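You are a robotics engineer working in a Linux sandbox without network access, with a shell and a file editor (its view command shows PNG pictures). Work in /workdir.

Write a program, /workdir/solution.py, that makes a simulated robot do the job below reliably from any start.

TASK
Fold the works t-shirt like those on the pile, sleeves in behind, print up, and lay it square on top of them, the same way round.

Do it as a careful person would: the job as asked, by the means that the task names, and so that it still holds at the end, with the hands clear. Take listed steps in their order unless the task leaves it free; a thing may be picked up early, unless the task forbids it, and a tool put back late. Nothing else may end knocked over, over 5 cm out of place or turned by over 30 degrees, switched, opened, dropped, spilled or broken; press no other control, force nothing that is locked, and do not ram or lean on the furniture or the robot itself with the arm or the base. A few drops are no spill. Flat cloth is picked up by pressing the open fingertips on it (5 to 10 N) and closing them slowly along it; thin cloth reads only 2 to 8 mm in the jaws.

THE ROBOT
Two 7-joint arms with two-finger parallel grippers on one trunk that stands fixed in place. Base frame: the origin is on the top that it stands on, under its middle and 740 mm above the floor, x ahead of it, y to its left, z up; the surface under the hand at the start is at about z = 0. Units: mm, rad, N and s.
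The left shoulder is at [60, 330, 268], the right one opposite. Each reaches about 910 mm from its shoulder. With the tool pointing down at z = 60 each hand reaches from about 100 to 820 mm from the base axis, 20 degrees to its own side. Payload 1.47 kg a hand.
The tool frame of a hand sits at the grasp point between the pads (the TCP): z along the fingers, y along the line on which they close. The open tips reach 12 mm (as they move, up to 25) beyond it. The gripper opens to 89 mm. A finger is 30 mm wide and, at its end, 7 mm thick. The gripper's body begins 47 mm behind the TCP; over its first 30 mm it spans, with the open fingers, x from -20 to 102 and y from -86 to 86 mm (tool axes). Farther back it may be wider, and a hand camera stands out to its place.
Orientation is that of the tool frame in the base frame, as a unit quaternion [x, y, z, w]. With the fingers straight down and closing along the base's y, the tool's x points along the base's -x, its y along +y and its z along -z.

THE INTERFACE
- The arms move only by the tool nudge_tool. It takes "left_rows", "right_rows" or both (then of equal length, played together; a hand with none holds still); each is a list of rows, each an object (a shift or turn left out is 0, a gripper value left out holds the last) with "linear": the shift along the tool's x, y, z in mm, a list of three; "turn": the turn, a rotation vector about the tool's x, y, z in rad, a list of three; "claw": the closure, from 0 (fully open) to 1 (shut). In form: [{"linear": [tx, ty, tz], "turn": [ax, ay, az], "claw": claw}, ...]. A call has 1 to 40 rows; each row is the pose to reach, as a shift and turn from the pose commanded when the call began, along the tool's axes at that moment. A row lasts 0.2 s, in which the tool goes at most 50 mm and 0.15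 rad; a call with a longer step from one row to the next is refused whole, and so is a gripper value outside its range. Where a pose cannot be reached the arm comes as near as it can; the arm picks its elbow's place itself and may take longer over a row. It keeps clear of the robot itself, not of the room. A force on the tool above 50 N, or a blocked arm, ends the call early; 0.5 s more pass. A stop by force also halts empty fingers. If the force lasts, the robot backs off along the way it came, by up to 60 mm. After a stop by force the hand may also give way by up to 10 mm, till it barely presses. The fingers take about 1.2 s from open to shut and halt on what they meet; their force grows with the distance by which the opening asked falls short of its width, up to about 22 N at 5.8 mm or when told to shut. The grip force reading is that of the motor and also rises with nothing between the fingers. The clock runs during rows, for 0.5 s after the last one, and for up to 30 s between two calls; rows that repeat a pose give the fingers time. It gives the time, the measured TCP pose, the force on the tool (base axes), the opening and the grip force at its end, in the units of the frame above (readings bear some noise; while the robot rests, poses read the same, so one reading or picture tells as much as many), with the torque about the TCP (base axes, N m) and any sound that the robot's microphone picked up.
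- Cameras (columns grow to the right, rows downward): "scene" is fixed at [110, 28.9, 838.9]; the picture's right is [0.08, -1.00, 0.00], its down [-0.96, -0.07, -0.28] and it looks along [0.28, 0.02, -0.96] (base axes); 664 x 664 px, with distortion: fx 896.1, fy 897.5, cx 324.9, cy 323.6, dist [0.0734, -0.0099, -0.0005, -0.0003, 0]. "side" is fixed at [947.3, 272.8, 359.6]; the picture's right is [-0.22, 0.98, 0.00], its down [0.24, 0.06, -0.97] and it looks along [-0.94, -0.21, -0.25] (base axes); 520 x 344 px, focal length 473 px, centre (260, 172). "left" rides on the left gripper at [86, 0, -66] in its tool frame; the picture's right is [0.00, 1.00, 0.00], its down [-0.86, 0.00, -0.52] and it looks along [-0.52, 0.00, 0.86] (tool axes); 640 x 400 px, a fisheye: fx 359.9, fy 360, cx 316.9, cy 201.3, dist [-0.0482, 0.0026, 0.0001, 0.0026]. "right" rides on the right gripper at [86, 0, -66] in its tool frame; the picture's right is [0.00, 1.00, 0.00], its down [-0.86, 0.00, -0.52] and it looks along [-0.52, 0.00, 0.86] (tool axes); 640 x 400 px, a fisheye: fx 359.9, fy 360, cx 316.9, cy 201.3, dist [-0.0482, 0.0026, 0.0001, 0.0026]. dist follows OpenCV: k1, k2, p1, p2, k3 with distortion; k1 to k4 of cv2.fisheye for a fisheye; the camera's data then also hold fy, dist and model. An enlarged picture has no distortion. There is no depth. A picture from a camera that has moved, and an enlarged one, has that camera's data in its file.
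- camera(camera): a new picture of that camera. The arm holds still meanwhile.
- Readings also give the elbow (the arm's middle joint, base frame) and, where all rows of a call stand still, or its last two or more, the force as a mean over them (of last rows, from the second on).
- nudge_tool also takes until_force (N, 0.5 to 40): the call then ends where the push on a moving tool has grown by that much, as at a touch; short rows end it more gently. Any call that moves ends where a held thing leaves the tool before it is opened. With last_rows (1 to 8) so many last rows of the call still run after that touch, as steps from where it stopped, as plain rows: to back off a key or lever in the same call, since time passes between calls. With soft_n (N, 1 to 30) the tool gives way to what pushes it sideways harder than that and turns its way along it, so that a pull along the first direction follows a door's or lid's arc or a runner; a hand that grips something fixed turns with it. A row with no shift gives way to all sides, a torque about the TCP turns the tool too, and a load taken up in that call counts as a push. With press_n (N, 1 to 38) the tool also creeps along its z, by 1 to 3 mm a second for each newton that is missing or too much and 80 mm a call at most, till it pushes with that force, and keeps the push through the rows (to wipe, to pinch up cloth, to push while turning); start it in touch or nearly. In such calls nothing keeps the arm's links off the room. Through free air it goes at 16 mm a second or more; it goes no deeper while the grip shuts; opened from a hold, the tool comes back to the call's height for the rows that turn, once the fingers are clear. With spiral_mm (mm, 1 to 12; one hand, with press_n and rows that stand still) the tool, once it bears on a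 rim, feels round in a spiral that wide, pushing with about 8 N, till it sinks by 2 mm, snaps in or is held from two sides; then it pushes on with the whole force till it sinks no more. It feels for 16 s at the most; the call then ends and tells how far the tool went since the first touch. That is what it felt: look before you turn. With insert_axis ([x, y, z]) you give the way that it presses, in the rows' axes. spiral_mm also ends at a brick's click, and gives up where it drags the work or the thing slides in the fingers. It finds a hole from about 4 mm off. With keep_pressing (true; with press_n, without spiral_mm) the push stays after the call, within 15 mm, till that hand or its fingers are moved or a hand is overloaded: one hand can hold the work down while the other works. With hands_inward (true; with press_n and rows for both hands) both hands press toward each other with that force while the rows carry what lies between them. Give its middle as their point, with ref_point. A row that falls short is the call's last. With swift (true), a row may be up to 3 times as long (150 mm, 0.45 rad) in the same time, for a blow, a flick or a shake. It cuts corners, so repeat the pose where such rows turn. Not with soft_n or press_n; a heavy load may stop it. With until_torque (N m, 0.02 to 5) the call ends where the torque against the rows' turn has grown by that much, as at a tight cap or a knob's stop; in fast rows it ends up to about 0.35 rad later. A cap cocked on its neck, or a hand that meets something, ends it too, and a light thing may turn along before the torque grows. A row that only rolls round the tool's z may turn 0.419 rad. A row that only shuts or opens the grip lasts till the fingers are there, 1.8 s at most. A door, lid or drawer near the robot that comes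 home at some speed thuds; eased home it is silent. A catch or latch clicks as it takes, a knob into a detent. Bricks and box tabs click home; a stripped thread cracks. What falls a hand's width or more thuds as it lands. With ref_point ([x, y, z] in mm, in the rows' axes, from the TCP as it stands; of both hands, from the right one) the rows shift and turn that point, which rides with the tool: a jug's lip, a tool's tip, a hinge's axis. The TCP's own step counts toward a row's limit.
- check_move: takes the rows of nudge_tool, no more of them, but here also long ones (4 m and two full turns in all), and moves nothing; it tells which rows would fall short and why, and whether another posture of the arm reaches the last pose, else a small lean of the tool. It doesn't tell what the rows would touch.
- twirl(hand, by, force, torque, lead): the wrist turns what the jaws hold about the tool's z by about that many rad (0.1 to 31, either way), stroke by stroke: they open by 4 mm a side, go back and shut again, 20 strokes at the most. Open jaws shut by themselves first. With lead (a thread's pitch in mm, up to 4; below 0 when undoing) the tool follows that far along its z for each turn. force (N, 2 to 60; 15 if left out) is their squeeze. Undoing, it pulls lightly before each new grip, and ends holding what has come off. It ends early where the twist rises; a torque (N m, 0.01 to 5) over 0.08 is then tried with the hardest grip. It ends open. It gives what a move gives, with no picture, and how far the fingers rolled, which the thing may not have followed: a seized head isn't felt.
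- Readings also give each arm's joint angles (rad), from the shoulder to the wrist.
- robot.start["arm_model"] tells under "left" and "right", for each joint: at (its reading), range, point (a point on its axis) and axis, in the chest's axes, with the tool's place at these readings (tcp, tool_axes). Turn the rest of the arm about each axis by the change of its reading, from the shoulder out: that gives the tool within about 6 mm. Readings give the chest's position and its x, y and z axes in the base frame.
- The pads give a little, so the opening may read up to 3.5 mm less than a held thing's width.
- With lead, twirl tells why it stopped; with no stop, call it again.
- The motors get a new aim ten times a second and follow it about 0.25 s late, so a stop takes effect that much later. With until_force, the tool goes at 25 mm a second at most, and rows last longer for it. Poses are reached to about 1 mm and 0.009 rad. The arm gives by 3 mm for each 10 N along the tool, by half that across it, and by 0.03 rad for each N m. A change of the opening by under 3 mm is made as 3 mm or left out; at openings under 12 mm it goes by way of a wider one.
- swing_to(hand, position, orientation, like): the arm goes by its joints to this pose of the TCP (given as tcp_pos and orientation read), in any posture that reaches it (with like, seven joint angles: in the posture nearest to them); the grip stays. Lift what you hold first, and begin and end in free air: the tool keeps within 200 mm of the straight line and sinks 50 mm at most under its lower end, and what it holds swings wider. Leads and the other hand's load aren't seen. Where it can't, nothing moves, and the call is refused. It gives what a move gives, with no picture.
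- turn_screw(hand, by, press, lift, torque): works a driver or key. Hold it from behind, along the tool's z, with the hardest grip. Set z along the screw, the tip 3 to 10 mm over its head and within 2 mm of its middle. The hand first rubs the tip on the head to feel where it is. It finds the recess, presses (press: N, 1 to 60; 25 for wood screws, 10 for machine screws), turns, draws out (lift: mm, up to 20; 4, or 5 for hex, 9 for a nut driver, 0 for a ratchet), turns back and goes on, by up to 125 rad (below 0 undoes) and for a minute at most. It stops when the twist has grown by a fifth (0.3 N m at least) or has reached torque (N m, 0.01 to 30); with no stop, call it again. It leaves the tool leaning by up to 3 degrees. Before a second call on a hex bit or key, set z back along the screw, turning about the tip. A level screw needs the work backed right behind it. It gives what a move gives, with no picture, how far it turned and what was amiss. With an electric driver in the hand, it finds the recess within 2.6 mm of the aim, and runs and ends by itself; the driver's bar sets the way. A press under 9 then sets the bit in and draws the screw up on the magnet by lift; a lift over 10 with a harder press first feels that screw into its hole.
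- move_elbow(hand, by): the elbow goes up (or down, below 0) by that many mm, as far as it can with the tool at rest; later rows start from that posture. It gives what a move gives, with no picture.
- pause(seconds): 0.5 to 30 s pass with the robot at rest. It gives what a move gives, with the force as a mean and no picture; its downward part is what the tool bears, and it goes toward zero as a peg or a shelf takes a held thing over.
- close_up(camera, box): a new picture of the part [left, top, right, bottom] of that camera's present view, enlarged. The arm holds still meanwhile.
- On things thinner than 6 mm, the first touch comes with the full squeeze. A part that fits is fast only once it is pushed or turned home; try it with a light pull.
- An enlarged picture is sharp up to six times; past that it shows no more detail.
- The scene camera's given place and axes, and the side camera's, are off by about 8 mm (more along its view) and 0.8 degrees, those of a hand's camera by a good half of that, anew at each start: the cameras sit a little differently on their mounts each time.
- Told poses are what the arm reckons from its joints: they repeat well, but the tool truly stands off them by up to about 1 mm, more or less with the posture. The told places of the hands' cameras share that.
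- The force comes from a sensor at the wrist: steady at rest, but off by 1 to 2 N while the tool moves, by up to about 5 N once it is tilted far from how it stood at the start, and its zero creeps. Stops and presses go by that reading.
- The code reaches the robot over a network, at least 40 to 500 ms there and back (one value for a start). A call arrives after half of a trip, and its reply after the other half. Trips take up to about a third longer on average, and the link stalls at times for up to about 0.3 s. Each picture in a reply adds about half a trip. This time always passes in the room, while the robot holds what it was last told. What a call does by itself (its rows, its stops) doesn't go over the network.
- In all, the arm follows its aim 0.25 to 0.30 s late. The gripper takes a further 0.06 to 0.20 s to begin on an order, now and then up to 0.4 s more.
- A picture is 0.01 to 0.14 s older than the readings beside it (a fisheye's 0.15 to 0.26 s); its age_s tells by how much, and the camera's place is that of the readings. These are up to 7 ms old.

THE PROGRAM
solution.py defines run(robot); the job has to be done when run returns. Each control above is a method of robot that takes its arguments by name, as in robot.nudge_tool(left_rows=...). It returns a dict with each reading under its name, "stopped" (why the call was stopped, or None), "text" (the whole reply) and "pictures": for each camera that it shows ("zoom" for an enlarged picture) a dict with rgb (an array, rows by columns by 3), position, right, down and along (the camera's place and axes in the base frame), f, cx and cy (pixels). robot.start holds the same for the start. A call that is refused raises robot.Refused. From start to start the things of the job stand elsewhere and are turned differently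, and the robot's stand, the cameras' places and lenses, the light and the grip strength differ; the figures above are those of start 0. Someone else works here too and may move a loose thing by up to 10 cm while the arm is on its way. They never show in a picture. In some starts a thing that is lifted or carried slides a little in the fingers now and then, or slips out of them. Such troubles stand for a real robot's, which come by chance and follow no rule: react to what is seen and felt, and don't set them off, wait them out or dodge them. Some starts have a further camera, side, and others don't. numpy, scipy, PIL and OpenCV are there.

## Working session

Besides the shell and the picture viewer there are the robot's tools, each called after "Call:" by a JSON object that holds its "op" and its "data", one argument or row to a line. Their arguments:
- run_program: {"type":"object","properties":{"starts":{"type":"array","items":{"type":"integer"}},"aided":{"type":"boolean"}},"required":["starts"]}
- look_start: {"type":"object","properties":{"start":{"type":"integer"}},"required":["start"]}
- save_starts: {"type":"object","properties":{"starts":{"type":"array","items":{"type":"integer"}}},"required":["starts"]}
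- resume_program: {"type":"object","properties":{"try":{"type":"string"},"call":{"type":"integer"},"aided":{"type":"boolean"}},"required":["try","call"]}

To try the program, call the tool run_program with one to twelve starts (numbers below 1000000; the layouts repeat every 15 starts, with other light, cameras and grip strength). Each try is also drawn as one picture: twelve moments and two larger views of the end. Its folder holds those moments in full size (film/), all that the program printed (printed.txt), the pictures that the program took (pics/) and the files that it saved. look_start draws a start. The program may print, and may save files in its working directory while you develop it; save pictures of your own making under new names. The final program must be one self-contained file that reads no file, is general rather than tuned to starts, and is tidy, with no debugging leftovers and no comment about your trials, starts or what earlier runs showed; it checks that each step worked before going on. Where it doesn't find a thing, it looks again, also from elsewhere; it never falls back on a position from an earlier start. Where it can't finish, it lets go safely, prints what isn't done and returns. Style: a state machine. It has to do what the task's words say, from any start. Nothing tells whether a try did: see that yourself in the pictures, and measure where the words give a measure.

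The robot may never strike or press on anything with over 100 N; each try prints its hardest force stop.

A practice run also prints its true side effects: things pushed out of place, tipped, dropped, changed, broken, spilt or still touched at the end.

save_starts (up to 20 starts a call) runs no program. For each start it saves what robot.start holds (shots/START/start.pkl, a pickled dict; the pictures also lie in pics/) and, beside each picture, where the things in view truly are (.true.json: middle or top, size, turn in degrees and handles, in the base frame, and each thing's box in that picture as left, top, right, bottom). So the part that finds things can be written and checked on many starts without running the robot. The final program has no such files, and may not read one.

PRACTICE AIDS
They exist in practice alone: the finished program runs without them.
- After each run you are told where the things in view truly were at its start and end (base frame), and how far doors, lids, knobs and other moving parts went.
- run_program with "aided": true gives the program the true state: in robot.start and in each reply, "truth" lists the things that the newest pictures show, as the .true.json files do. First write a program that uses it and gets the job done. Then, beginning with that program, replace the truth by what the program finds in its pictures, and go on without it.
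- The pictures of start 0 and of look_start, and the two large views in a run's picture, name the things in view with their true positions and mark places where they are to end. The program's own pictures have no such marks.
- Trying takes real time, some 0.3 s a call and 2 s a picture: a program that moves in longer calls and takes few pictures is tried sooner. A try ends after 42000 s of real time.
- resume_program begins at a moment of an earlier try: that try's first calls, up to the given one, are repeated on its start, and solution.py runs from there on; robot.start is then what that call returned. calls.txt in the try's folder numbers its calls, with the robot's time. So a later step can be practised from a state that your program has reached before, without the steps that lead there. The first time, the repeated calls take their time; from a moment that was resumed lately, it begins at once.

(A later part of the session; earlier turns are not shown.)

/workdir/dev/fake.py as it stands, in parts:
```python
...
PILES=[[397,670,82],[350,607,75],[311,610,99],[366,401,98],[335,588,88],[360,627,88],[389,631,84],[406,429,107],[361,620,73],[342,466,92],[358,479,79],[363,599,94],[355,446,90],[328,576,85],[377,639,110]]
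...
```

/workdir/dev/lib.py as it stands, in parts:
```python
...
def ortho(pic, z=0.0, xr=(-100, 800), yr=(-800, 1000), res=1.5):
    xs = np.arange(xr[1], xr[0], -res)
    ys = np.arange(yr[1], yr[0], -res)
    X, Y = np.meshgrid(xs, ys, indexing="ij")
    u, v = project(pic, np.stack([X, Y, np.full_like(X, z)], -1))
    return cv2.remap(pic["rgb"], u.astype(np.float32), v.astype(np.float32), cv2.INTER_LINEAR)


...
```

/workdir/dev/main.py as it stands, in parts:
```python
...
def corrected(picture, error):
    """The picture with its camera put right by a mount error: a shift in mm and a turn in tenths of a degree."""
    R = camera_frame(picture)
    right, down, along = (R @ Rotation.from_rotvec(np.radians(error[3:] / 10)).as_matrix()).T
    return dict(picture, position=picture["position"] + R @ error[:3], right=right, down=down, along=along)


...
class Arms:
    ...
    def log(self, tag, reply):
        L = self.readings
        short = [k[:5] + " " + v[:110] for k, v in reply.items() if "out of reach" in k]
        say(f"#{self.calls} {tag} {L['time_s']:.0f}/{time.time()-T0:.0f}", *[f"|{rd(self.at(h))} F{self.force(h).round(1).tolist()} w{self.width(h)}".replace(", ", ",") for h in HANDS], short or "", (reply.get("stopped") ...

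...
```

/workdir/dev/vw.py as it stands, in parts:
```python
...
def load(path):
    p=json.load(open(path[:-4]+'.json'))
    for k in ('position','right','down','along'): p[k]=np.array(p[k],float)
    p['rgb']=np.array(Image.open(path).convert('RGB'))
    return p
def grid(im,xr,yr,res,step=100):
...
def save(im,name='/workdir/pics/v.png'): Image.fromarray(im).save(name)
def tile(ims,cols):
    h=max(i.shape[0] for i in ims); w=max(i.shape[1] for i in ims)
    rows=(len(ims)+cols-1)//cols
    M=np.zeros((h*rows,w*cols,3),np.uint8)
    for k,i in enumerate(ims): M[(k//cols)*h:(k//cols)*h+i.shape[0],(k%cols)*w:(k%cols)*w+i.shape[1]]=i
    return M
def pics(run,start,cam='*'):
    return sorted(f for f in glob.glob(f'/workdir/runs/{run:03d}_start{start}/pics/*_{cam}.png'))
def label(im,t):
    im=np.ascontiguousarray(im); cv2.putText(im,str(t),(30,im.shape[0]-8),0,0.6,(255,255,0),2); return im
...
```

Call:
{"op": "run_program", "data": {
  "starts": [0,1,2,3,5,6,7,8,11,12,13,14],
  "aided": true
}}

```text
start 0: the program ran to its end; ended at 128 s after 84 calls; force stops 0; side effects: none; picture: runs/012_start0/film.png
truly, at the start (base frame, mm): blue works t-shirt middle [329.0, 128.0, 12.0], its own corners (two of the hem, then the upper outer ends) [[611.0, -99.0, 10.0], [572.0, 330.0, 2.0], [193.0, 444.0, 7.0], [191.0, -84.0, 40.0]], the middle of its top edge [181.0, 147.0, 2.0], 56% lying open
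truly, at the end (base frame, mm): blue works t-shirt middle [397.0, 600.0, 39.0], its own corners (two of the hem, then the upper outer ends) [[314.0, 396.0, 2.0], [299.0, 667.0, 41.0], [325.0, 719.0, 56.0], [283.0, 495.0, 8.0]], the middle of its top edge [229.0, 614.0, 60.0], 34% lying open; folded works t-shirt middle [404.0, 684.0, 29.0], turned 83.0 degrees; folded works t-shirt middle [389.0, 697.0, 9.0], turned 80.0 degrees

start 1: the program ran to its end; ended at 125 s after 78 calls; force stops 0; side effects: none; picture: runs/012_start1/film.png
truly, at the start (base frame, mm): blue works t-shirt middle [327.0, 36.0, 12.0], its own corners (two of the hem, then the upper outer ends) [[621.0, -176.0, 10.0], [561.0, 250.0, 2.0], [176.0, 345.0, 7.0], [201.0, -183.0, 40.0]], the middle of its top edge [179.0, 47.0, 2.0], 56% lying open; folded works t-shirt middle [350.0, 607.0, 29.0], turned 75.0 degrees; folded works t-shirt middle [338.0, 612.0, 9.0], turned 72.0 degrees
truly, at the end (base frame, mm): blue works t-shirt middle [353.0, 550.0, 48.0], its own corners (two of the hem, then the upper outer ends) [[283.0, 491.0, 44.0], [332.0, 593.0, 43.0], [267.0, 672.0, 48.0], [256.0, 472.0, 1.0]], the middle of its top edge [153.0, 559.0, 43.0], 35% lying open; folded works t-shirt middle [350.0, 607.0, 29.0], turned 75.0 degrees; folded works t-shirt middle [338.0, 612.0, 9.0], turned 72.0 degrees

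start 2: the program ran to its end; ended at 132 s after 89 calls; force stops 0; side effects: none; picture: runs/012_start2/film.png
truly, at the start (base frame, mm): blue works t-shirt middle [319.0, 43.0, 12.0], its own corners (two of the hem, then the upper outer ends) [[592.0, -194.0, 10.0], [570.0, 236.0, 2.0], [196.0, 365.0, 7.0], [173.0, -164.0, 40.0]], the middle of its top edge [172.0, 68.0, 2.0], 56% lying open; folded works t-shirt middle [311.0, 610.0, 29.0], turned 99.0 degrees; folded works t-shirt middle [295.0, 606.0, 9.0], turned 96.0 degrees
truly, at the end (base frame, mm): blue works t-shirt middle [352.0, 502.0, 38.0], its own corners (two of the hem, then the upper outer ends) [[286.0, 412.0, 2.0], [279.0, 474.0, 44.0], [235.0, 562.0, 40.0], [272.0, 439.0, 24.0]], the middle of its top edge [180.0, 476.0, 54.0], 31% lying open; folded works t-shirt middle [311.0, 610.0, 29.0], turned 99.0 degrees; folded works t-shirt middle [295.0, 606.0, 9.0], turned 96.0 degrees

start 3: the program ran to its end; ended at 62 s after 40 calls; force stops 0; side effects: wt shirt is still touched; picture: runs/012_start3/film.png
truly, at the start (base frame, mm): blue works t-shirt middle [308.0, -146.0, 12.0], its own corners (two of the hem, then the upper outer ends) [[613.0, -341.0, 10.0], [528.0, 81.0, 2.0], [139.0, 154.0, 7.0], [194.0, -372.0, 40.0]], the middle of its top edge [159.0, -143.0, 2.0], 56% lying open; folded works t-shirt middle [366.0, 401.0, 29.0], turned 98.0 degrees
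truly, at the end (base frame, mm): blue works t-shirt middle [686.0, 115.0, -8.0], its own corners (two of the hem, then the upper outer ends) [[681.0, 15.0, -381.0], [731.0, 9.0, -250.0], [745.0, 200.0, 142.0], [669.0, 180.0, -180.0]], the middle of its top edge [729.0, 214.0, 193.0], 9% lying open
Not done: a move ended early (stopped in row 4 (right hand): the held thing left the tool; the commanded pose is now the measured one)

start 5: the program ran to its end; ended at 135 s after 87 calls; force stops 0; side effects: none; picture: runs/012_start5/film.png
truly, at the start (base frame, mm): blue works t-shirt middle [345.0, 77.0, 12.0], its own corners (two of the hem, then the upper outer ends) [[637.0, -137.0, 10.0], [580.0, 289.0, 2.0], [197.0, 388.0, 7.0], [216.0, -137.0, 40.0]], the middle of its top edge [197.0, 90.0, 2.0], 57% lying open; folded works t-shirt middle [360.0, 627.0, 29.0], turned 88.0 degrees; folded works t-shirt middle [343.0, 638.0, 9.0], turned 85.0 degrees
truly, at the end (base frame, mm): blue works t-shirt middle [377.0, 546.0, 40.0], its own corners (two of the hem, then the upper outer ends) [[279.0, 459.0, 11.0], [281.0, 555.0, 54.0], [304.0, 647.0, 62.0], [275.0, 473.0, 1.0]], the middle of its top edge [199.0, 560.0, 64.0], 31% lying open; folded works t-shirt middle [363.0, 634.0, 29.0], turned 89.0 degrees; folded works t-shirt middle [345.0, 643.0, 9.0], turned 87.0 degrees

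start 6: the program ran to its end; ended at 153 s after 81 calls; force stops 0; side effects: none; picture: runs/012_start6/film.png
truly, at the start (base frame, mm): blue works t-shirt middle [343.0, 70.0, 12.0], its own corners (two of the hem, then the upper outer ends) [[642.0, -133.0, 10.0], [570.0, 291.0, 2.0], [183.0, 375.0, 7.0], [222.0, -152.0, 41.0]], the middle of its top edge [194.0, 78.0, 2.0], 57% lying open
truly, at the end (base frame, mm): blue works t-shirt middle [418.0, 597.0, 42.0], its own corners (two of the hem, then the upper outer ends) [[325.0, 520.0, 2.0], [333.0, 619.0, 44.0], [322.0, 681.0, 46.0], [313.0, 581.0, 47.0]], the middle of its top edge [218.0, 564.0, 24.0], 29% lying open; folded works t-shirt middle [431.0, 700.0, 29.0], turned 86.0 degrees

start 7: the program ran to its end; ended at 140 s after 85 calls; force stops 0; side effects: none; picture: runs/012_start7/film.png
truly, at the start (base frame, mm): blue works t-shirt middle [320.0, -158.0, 12.0], its own corners (two of the hem, then the upper outer ends) [[641.0, -325.0, 10.0], [519.0, 88.0, 2.0], [125.0, 126.0, 7.0], [226.0, -393.0, 41.0]], the middle of its top edge [171.0, -168.0, 2.0], 56% lying open
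truly, at the end (base frame, mm): blue works t-shirt middle [418.0, 430.0, 50.0], its own corners (two of the hem, then the upper outer ends) [[368.0, 301.0, 43.0], [276.0, 545.0, 30.0], [238.0, 468.0, 41.0], [358.0, 349.0, 49.0]], the middle of its top edge [245.0, 342.0, 41.0], 36% lying open; folded works t-shirt middle [406.0, 429.0, 29.0], turned 107.0 degrees; folded works t-shirt middle [390.0, 432.0, 9.0], turned 104.0 degrees

start 8: the program ran to its end; ended at 142 s after 78 calls; force stops 0; side effects: none; picture: runs/012_start8/film.png
truly, at the start (base frame, mm): blue works t-shirt middle [348.0, 75.0, 12.0], its own corners (two of the hem, then the upper outer ends) [[635.0, -146.0, 10.0], [588.0, 281.0, 2.0], [207.0, 389.0, 7.0], [215.0, -140.0, 40.0]], the middle of its top edge [200.0, 91.0, 2.0], 57% lying open; folded works t-shirt middle [361.0, 620.0, 29.0], turned 73.0 degrees; folded works t-shirt middle [350.0, 623.0, 9.0], turned 71.0 degrees
truly, at the end (base frame, mm): blue works t-shirt middle [354.0, 550.0, 48.0], its own corners (two of the hem, then the upper outer ends) [[271.0, 508.0, 42.0], [296.0, 607.0, 44.0], [267.0, 645.0, 40.0], [258.0, 552.0, 42.0]], the middle of its top edge [146.0, 582.0, 3.0], 33% lying open; folded works t-shirt middle [361.0, 620.0, 29.0], turned 73.0 degrees; folded works t-shirt middle [350.0, 623.0, 9.0], turned 71.0 degrees

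start 11: the program ran to its end; ended at 132 s after 84 calls; force stops 0; side effects: none; picture: runs/012_start11/film.png
truly, at the start (base frame, mm): blue works t-shirt middle [326.0, 44.0, 12.0], its own corners (two of the hem, then the upper outer ends) [[616.0, -172.0, 10.0], [562.0, 254.0, 2.0], [179.0, 355.0, 7.0], [196.0, -173.0, 41.0]], the middle of its top edge [178.0, 57.0, 2.0], 56% lying open; folded works t-shirt middle [363.0, 599.0, 29.0], turned 94.0 degrees
truly, at the end (base frame, mm): blue works t-shirt middle [370.0, 524.0, 43.0], its own corners (two of the hem, then the upper outer ends) [[310.0, 444.0, 15.0], [290.0, 498.0, 43.0], [254.0, 598.0, 40.0], [293.0, 419.0, 1.0]], the middle of its top edge [208.0, 500.0, 52.0], 32% lying open; folded works t-shirt middle [366.0, 605.0, 29.0], turned 94.0 degrees; folded works t-shirt middle [349.0, 607.0, 9.0], turned 92.0 degrees

start 12: the program ran to its end; ended at 125 s after 71 calls; force stops 0; side effects: none; picture: runs/012_start12/film.png
truly, at the start (base frame, mm): blue works t-shirt middle [309.0, -99.0, 12.0], its own corners (two of the hem, then the upper outer ends) [[618.0, -289.0, 10.0], [526.0, 132.0, 2.0], [136.0, 198.0, 7.0], [199.0, -327.0, 40.0]], the middle of its top edge [161.0, -99.0, 2.0], 57% lying open
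truly, at the end (base frame, mm): blue works t-shirt middle [387.0, 427.0, 50.0], its own corners (two of the hem, then the upper outer ends) [[319.0, 365.0, 50.0], [312.0, 461.0, 43.0], [259.0, 552.0, 41.0], [286.0, 365.0, 51.0]], the middle of its top edge [159.0, 404.0, 54.0], 36% lying open; folded works t-shirt middle [337.0, 454.0, 9.0], turned 88.0 degrees

start 13: the program ran to its end; ended at 149 s after 80 calls; force stops 0; side effects: none; picture: runs/012_start13/film.png
truly, at the start (base frame, mm): blue works t-shirt middle [317.0, 69.0, 12.0], its own corners (two of the hem, then the upper outer ends) [[583.0, -177.0, 10.0], [574.0, 253.0, 2.0], [204.0, 394.0, 7.0], [165.0, -133.0, 40.0]], the middle of its top edge [171.0, 98.0, 2.0], 57% lying open; folded works t-shirt middle [328.0, 576.0, 29.0], turned 85.0 degrees; folded works t-shirt middle [312.0, 591.0, 9.0], turned 82.0 degrees
truly, at the end (base frame, mm): blue works t-shirt middle [345.0, 538.0, 51.0], its own corners (two of the hem, then the upper outer ends) [[265.0, 471.0, 41.0], [290.0, 576.0, 43.0], [276.0, 620.0, 40.0], [248.0, 447.0, 14.0]], the middle of its top edge [137.0, 548.0, 45.0], 32% lying open; folded works t-shirt middle [330.0, 583.0, 29.0], turned 85.0 degrees; folded works t-shirt middle [314.0, 598.0, 9.0], turned 82.0 degrees

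start 14: the program ran to its end; ended at 170 s after 86 calls; force stops 0; side effects: none; picture: runs/012_start14/film.png
truly, at the start (base frame, mm): blue works t-shirt middle [332.0, 46.0, 12.0], its own corners (two of the hem, then the upper outer ends) [[632.0, -156.0, 10.0], [558.0, 267.0, 2.0], [171.0, 351.0, 7.0], [212.0, -177.0, 40.0]], the middle of its top edge [183.0, 53.0, 2.0], 56% lying open
truly, at the end (base frame, mm): blue works t-shirt middle [415.0, 618.0, 35.0], its own corners (two of the hem, then the upper outer ends) [[377.0, 540.0, 4.0], [332.0, 584.0, 44.0], [282.0, 627.0, 42.0], [338.0, 562.0, 19.0]], the middle of its top edge [230.0, 529.0, 7.0], 30% lying open; folded works t-shirt middle [410.0, 757.0, 29.0], turned 113.0 degrees
```

```bash
cd /workdir; for s in 0 1 2 3 5 6 7 8 11 12 13 14; do echo "== $s $(head -1 runs/012_start$s/log.txt | cut -c1-170)"; grep "tension\|^strip\|^place\|^packet" runs/012_start$s/log.txt | tr '\n' ';' | sed 's/   tension//g' | cut -c1-620; echo; done
```

```text
== 0 {'cuff': 218, 'hang': (660, 470, 55), 'T': 3, 'long': 10, 'inset': 22, 'T2': 2, 'drag': 'edge'}
 7 0.2 596; 14 0.4 603; 20 0.4 609; 27 0.7 616; 33 0.9 622; 38 0.8 626; 43 1.4 632; 47 1.5 635; 51 1.8 639; 54 2.2 643; 57 2.3 646;strip Box([422, -35] -90.0 [674, 306]) Box([422, -63] -89.5 [0, 300]) widths [292, 298, 302, 302, 306, 300, 298, 296, 292] print Box([430, 136] -87.7 [56, 183]) [-198, 10];place Box([348, 559] -7.0 [354, 285]); 4 0.4 259; 8 0.6 263; 12 0.4 267; 16 0.6 271; 20 1.0 275; 23 1.0 278;packet Box([368, 591] -9.1 [385, 438]) print Box([338, 566] 0.0 [52, 158]) [-51, -115];packet Box([394, 612] -11.0 [347, 429]) print Box([396, 678] -8.1 [52, 173]) [-7, 3];

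== 1 {'cuff': 212, 'hang': (660, 470, 55), 'T': 5.5, 'long': 10, 'inset': 22, 'T2': 2, 'drag': 'along'}
 12 0.6 602; 24 1.0 613; 35 1.5 624; 45 2.0 633; 54 2.7 642; 61 3.5 647;strip Box([420, -4] -87.8 [632, 299]) Box([425, -48] -88.1 [0, 284]) widths [277, 278, 276, 281, 284, 283, 294, 291, 269] print Box([428, 154] -82.4 [54, 187]) [-202, 10];place Box([346, 580] -14.2 [351, 282]); 5 0.1 245; 10 0.4 249; 14 0.6 253; 17 1.1 257; 20 1.2 259;packet Box([340, 577] -16.7 [388, 335]) print Box([321, 568] -5.8 [57, 171]) [-23, -50];packet Box([344, 588] -12.3 [372, 349]) print Box([328, 588] -10.8 [53, 178]) [-21, -29];

== 2 {'cuff': 218, 'hang': (660, 470, 55), 'T': 3, 'long': 10, 'inset': 22, 'T2': 2, 'drag': 'press', 'shake': 'z'}
 7 0.4 595; 13 0.6 601; 19 0.4 607; 25 0.6 613; 31 0.7 619; 37 0.8 625; 42 0.9 631; 48 1.0 635; 53 1.4 641; 57 1.3 643; 4 1.8 648; 7 1.9 651; 10 2.2 654; 13 2.4 656;strip Box([422, -33] -92.1 [684, 291]) Box([424, -59] -91.2 [0, 282]) widths [278, 289, 289, 288, 282, 284, 279, 270, 267] print Box([428, 124] -90.0 [56, 184]) [-182, 1];place Box([313, 499] 9.6 [357, 288]); 4 0.4 242; 8 0.6 246; 12 0.7 249; 15 0.9 254; 18 1.0 255; 21 1.5 259;packet Box([325, 546] 7.3 [372, 403]) print Box([318, 500] 13.5 [55, 167]) [-15, -114];packet Box([319, 555] 7.5 [358, 384]) print Box([319, 571] 7.3 [54, 180]) [-2, -44];

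== 3 {'cuff': 212, 'hang': (660, 470, 55), 'T': 4.5, 'long': 10, 'inset': 22, 'T2': 2, 'drag': 'edge', 'shake': 'x'}
 10 0.7 599; 19 1.0 608; 28 1.3 616; 36 1.5 624; 43 2.0 631; 50 2.7 638; 54 3.0 641; 58 3.1 644; 4 3.4 647; 7 3.8 649; 10 4.0 651; 13 4.1 654;

== 5 {'cuff': 218, 'hang': (660, 470, 55), 'T': 3, 'long': 10, 'inset': 22, 'T2': 2, 'drag': 'along', 'low': 1}
 5 1.0 592; 10 1.3 596; 15 1.1 600; 19 1.3 607; 23 1.2 610; 28 1.2 614; 32 1.8 619; 35 1.8 621; 38 2.0 624; 41 2.3 627; 44 2.6 631;strip Box([430, -23] -90.0 [668, 298]) Box([433, -52] -88.8 [0, 285]) widths [288, 298, 296, 291, 288, 285, 285, 278, 267] print Box([432, 144] -86.4 [53, 184]) [-195, 3];place Box([326, 544] -1.8 [352, 283]); 4 0.5 245; 8 0.6 249; 11 0.8 252; 14 1.1 256; 17 1.3 258; 20 1.5 260;packet Box([342, 565] -3.7 [381, 396]) print Box([318, 535] 2.7 [55, 167]) [-45, -96];packet Box([362, 579] -2.0 [350, 380]) print Box([365, 598] -9.5 [52, 171]) [1, -31];

== 6 {'cuff': 212, 'hang': (660, 470, 55), 'T': 5, 'long': 10, 'inset': 22, 'T2': 2, 'drag': 'edge', 'low': 1}
 10 0.7 603; 21 1.0 614; 31 0.9 624; 41 1.0 634; 52 1.2 644; 61 1.5 653;strip Box([425, -39] -90.0 [696, 274]) Box([425, -60] -90.1 [0, 268]) widths [272, 274, 270, 270, 273, 268, 266, 266, 260] print Box([410, 127] -87.6 [56, 193]) [-187, -15];place Box([333, 541] -4.8 [359, 289]); 5 0.1 230; 10 0.3 234; 15 0.7 239; 18 1.2 242; 21 1.9 246;packet Box([369, 574] -7.1 [381, 395]) print Box([337, 519] 2.4 [59, 177]) [-46, -121];packet Box([419, 645] -4.2 [369, 382]) print Box([400, 622] -2.6 [54, 175]) [8, -13];

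== 7 {'cuff': 218, 'hang': (660, 470, 55), 'T': 4, 'long': 10, 'inset': 22, 'T2': 2, 'drag': 'edge', 'shake': 'y'}
 10 0.1 601; 20 0.4 611; 29 0.8 620; 37 1.4 628; 43 1.7 634; 49 2.4 639; 53 2.8 642; 56 3.2 644; 3 3.1 645; 6 3.7 648;strip Box([424, -110] -86.2 [682, 311]) Box([425, -132] -86.7 [0, 299]) widths [296, 298, 298, 298, 301, 299, 298, 298, 296] print Box([424, 68] -83.0 [53, 185]) [-200, 11];place Box([394, 419] 17.4 [353, 283]); 5 0.1 259; 10 0.5 263; 13 0.9 267; 16 1.5 270; 19 1.9 272;packet Box([399, 429] 19.4 [374, 351]) print Box([380, 399] 21.0 [52, 192]) [-39, -25];packet Box([400, 429] 19.4 [375, 351]) print Box([378, 398] 20.9 [47, 192]) [-41, -25];

== 8 {'cuff': 212, 'hang': (600, 540, 50), 'T': 4, 'long': 10, 'inset': 22, 'T2': 2, 'drag': 'press'}
 9 0.4 598; 18 1.0 605; 26 0.4 613; 35 0.7 622; 43 1.2 630; 50 2.0 636; 55 2.4 642;strip Box([427, -37] -89.1 [673, 286]) Box([430, -62] -89.1 [0, 281]) widths [264, 272, 275, 281, 283, 281, 277, 274, 264] print Box([422, 135] -84.0 [54, 187]) [-197, -4];place Box([342, 588] -15.9 [352, 283]); 4 0.3 243; 9 0.8 247; 12 0.8 249; 15 1.4 253; 18 1.9 256;packet Box([344, 591] -16.5 [376, 343]) print Box([314, 567] -12.0 [58, 182]) [-35, -69];packet Box([344, 590] -17.0 [377, 343]) print Box([314, 567] -12.0 [58, 183]) [-36, -69];

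== 11 {'cuff': 218, 'hang': (600, 540, 50), 'T': 5, 'long': 10, 'inset': 22, 'T2': 2, 'drag': 'along', 'shake': 'z'}
 10 0.9 599; 21 0.9 610; 31 1.0 620; 41 1.2 630; 50 1.6 639; 59 2.3 647; 8 2.5 654; 14 3.3 660;strip Box([421, -34] -91.9 [665, 297]) Box([423, -63] -90.9 [0, 287]) widths [291, 292, 293, 292, 287, 288, 285, 281, 267] print Box([437, 123] -91.8 [53, 182]) [-186, 11];place Box([324, 520] 4.3 [351, 282]); 4 0.4 246; 8 0.7 250; 12 0.7 253; 15 0.8 257; 18 1.0 260; 21 1.0 263;packet Box([351, 544] 2.3 [383, 382]) print Box([320, 526] 7.0 [57, 173]) [-55, -75];packet Box([363, 555] 4.2 [364, 374]) print Box([368, 595] -1.3 [52, 169]) [-2, -9];

== 12 {'cuff': 212, 'hang': (660, 470, 55), 'T': 4, 'long': 10, 'inset': 22, 'T2': 2, 'drag': 'edge', 'tilt': 30}
 8 0.8 596; 16 1.0 605; 24 1.1 613; 31 1.5 619; 37 1.5 624; 43 2.2 630; 48 2.7 634; 51 2.8 638; 54 3.2 640; 57 3.4 643;strip Box([419, -60] -91.5 [659, 309]) Box([421, -93] -90.8 [0, 303]) widths [296, 306, 304, 302, 303, 301, 305, 299, 284] print Box([427, 97] -90.0 [53, 188]) [-190, 3];place Box([358, 448] 0.0 [352, 284]); 5 0.2 263; 9 0.4 268; 13 0.6 271; 17 0.9 275; 20 1.0 277; 23 1.3 281;packet Box([358, 446] 0.0 [392, 340]) print Box([349, 443] -0.5 [55, 182]) [-9, -5];

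== 13 {'cuff': 218, 'hang': (660, 470, 55), 'T': 4, 'long': 10, 'inset': 22, 'T2': 2, 'drag': 'edge', 'tilt': -30}
 10 0.1 601; 20 0.5 611; 28 0.4 619; 37 1.0 628; 45 1.5 635; 51 2.2 641; 55 2.3 645;strip Box([418, -28] -90.8 [675, 291]) Box([421, -54] -90.0 [0, 282]) widths [284, 287, 285, 285, 284, 282, 279, 276, 269] print Box([427, 133] -86.5 [56, 183]) [-187, 7];place Box([320, 554] -4.3 [353, 285]); 4 0.3 242; 8 0.5 246; 12 0.5 250; 16 0.5 254; 19 0.9 258; 22 1.2 260;packet Box([317, 541] -4.0 [371, 351]) print Box([315, 559] -4.6 [60, 183]) [-13, -21];packet Box([317, 553] -3.6 [375, 346]) print Box([324, 590] -8.2 [54, 167]) [-7, 11];

== 14 {'cuff': 212, 'hang': (660, 470, 55), 'T': 5, 'long': 10, 'inset': 22, 'T2': 2, 'drag': 'edge', 'shake': 'z', 'low': 1}
 11 0.9 600; 21 1.0 612; 31 1.0 620; 41 1.5 630; 50 1.6 640; 59 2.3 648; 8 2.8 656; 13 3.3 661;strip Box([424, -43] -93.0 [675, 288]) Box([427, -72] -91.7 [0, 272]) widths [282, 285, 284, 281, 277, 272, 269, 263, 259] print Box([428, 118] -90.0 [56, 186]) [-190, -6];place Box([318, 448] 20.9 [356, 286]); 5 0.1 232; 9 0.3 237; 14 0.5 241; 18 0.9 245; 21 1.2 248;packet Box([366, 534] 18.6 [439, 463]) print Box([360, 677] 21.8 [52, 94]) [-5, 38];packet Box([408, 679] 22.2 [407, 404]) print Box([384, 637] 20.0 [54, 164]) [3, -7];
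```

```bash
cd /workdir/dev; ls ../runs/012_start0/pics/*.png | xargs -n1 basename | sed 's/.png//' | tr '\n' ' '; cat >> vw.py <<'E'
import ast,re
def errs(run,s):
    for l in open(f'/workdir/runs/{run:03d}_start{s}/log.txt'):
        if 'errors' in l: return {k:np.array(v,float) for k,v in ast.literal_eval(l.split('errors')[1].strip()).items()}
def cload(f):
    import cal
    m=re.search(r'(\d+)_start(\d+)',f); p=load(f)
    return cal.corrected(p,errs(int(m[1]),int(m[2]))['left' if 'left' in os.path.basename(f) else 'right'])
def cmap(f,z,xr,yr,res): return grid(ortho(cload(f),z,xr,yr,res),xr,yr,res)
def cboth(fl,fr,z,xr,yr,res):
    pl,pr=cload(fl),cload(fr); a,c=ortho(pl,z,xr,yr,res),ortho(pr,z,xr,yr,res)
    ys=np.arange(yr[1],yr[0],-res)[None,:]; mid=(pl['position'][1]+pr['position'][1])/2
    da,dc=a.max(2)<45,c.max(2)<45
    return grid(np.where(np.where(da&~dc,False,np.where(dc&~da,True,ys>mid))[...,None],a,c),xr,yr,res)
def high(run,s,cam): return [f for f in pics(run,s,cam)[1:] if json.load(open(f[:-4]+'.json'))['position'][2]>480]
E
cat > /tmp/a.py <<'E'
from vw import *
ims=[]
for s in (0,1,2,5,6,7,8,11,12,13,14):
    L=high(12,s,'left'); R=high(12,s,'right')
    y=load(L[4])['position'][1]
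    ims.append(label(cboth(L[4],R[2],10,(220,640),(y-590,y+190),1.55),s))
save(tile(ims,3))
E
./py /tmp/a.py
```

```text
000_left 000_right 000_scene 000_side 002_left 004_right 007_right 009_left 012_left 014_left 020_left 021_right 038_side 039_scene 041_side 042_scene 044_left 045_right 052_left 053_right 054_side 059_left 060_right 075_side 076_scene 077_left 080_side 087_left 088_side 091_left 096_side 101_left 102_side 
```

View /workdir/pics/v.png

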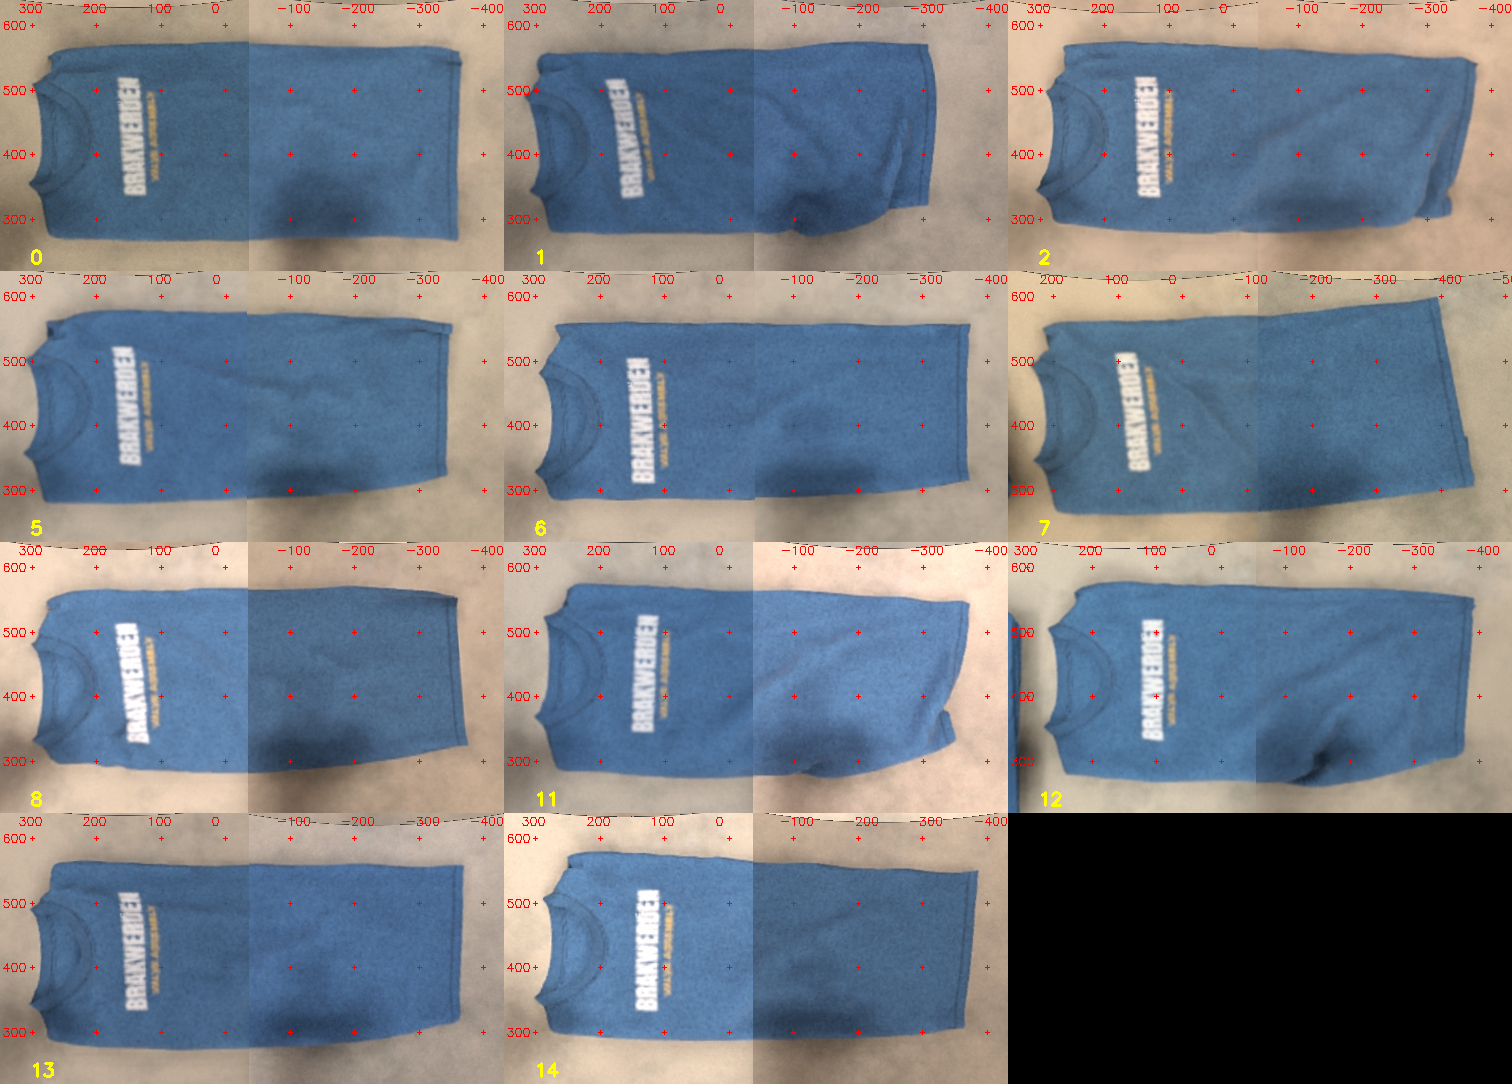

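```bash
cd /workdir/dev; cat > /tmp/a.py <<'E'
from vw import *
from fake import PILES
ims=[]
for s in (0,1,2,5,6,7,8,11,12,13,14):
    L=high(12,s,'left'); P=PILES[s]
    for f in (L[-2:] if s!=12 else L[-1:]):
        ims.append(label(cmap(f,45,(P[0]-250,P[0]+230),(P[1]-300,P[1]+220),2.0),s))
    if s==12: ims.append(ims[-1]*0)
save(tile(ims,6))
E
./py /tmp/a.py; cd ..; for s in 0 1 2 5 6 7 8 11 12 13 14; do echo $s $(grep truth runs/012_start$s/log.txt | awk '{print $4}' | tr '\n' ' '); done
```

```text
0 56 466 289 35 33 33 435 86 76 76 80 79
1 56 462 286 41 39 39 438 95 89 89 88 88
2 56 462 466 287 35 36 36 444 94 81 81 79
5 56 470 109 293 41 42 42 440 92 76 76 83 98
6 56 457 102 286 35 35 35 447 91 79 79 81 83
7 56 460 465 288 35 32 32 439 88 78 78 78 78
8 56 533 285 36 36 36 437 90 83 83 82
11 56 529 534 286 36 36 36 438 93 81 81 78 78
12 56 491 284 35 39 39 436 91 81
13 56 455 287 36 35 35 436 88 90 90 91 92
14 56 456 464 101 285 33 31 31 435 82 66 66 81 79
```

View /workdir/pics/v.png

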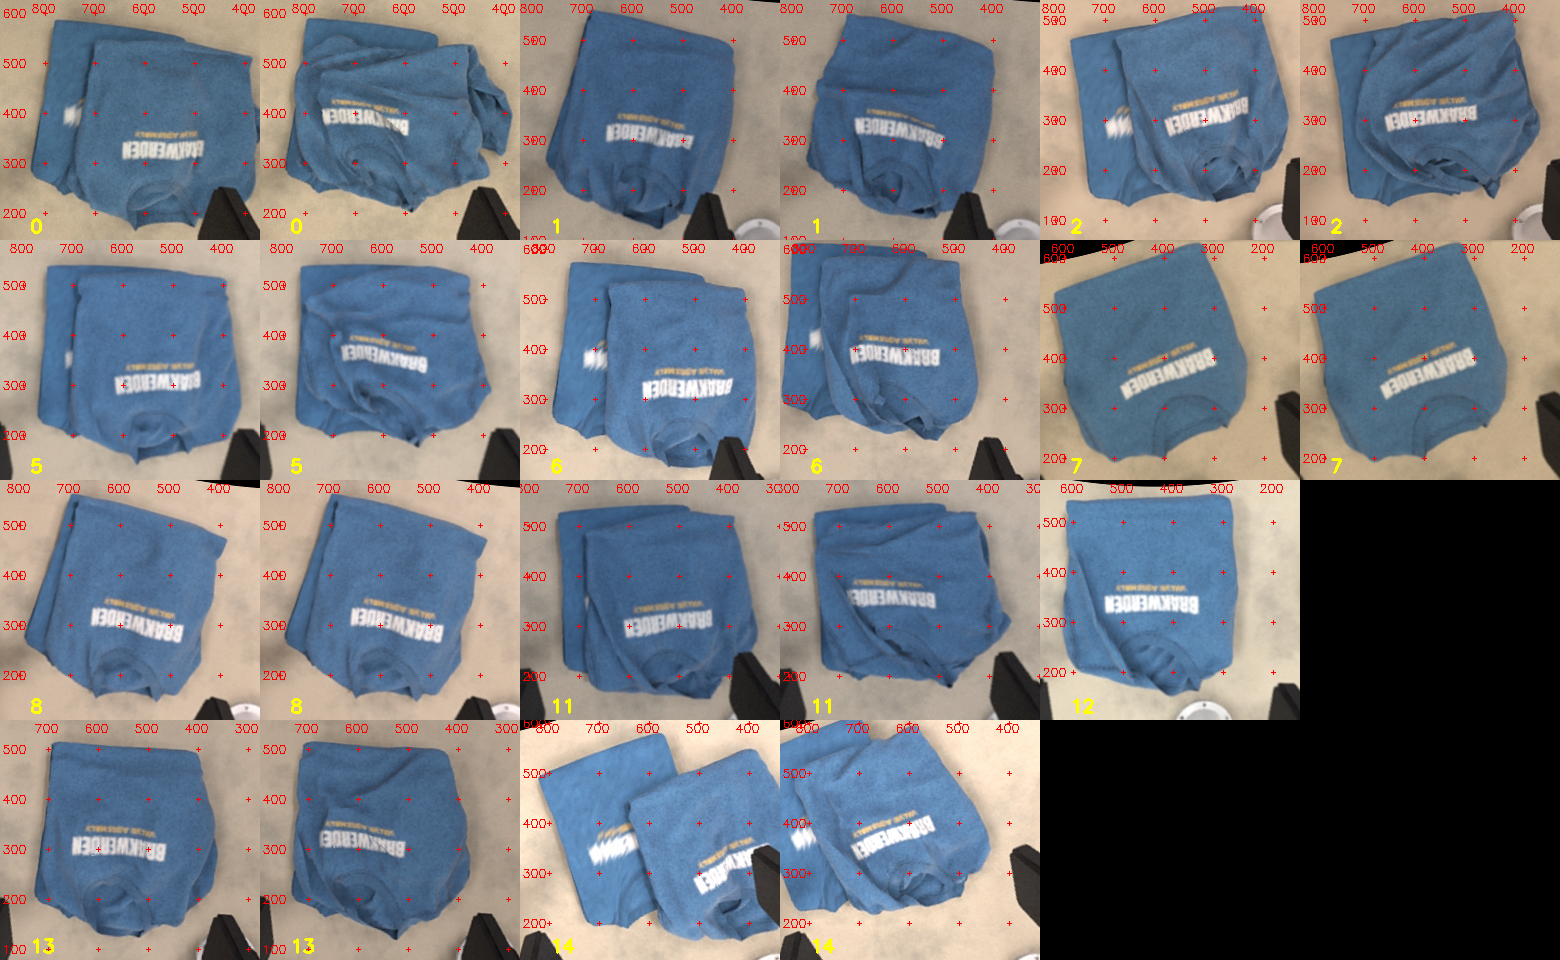

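```bash
cd /workdir; ls; wc -l dev/*.py
```

```text
dev
pics
runs
shots
solution.py
start0
    7 dev/build.py
   52 dev/cal.py
   16 dev/e1.py
   27 dev/e2.py
   34 dev/e3.py
  104 dev/e4.py
   99 dev/e5.py
   25 dev/e6.py
  184 dev/e7.py
   73 dev/e8.py
   47 dev/fake.py
   42 dev/fake2.py
  268 dev/lib.py
  669 dev/main.py
   57 dev/see.py
   82 dev/steps.py
   61 dev/vw.py
 1847 total
```

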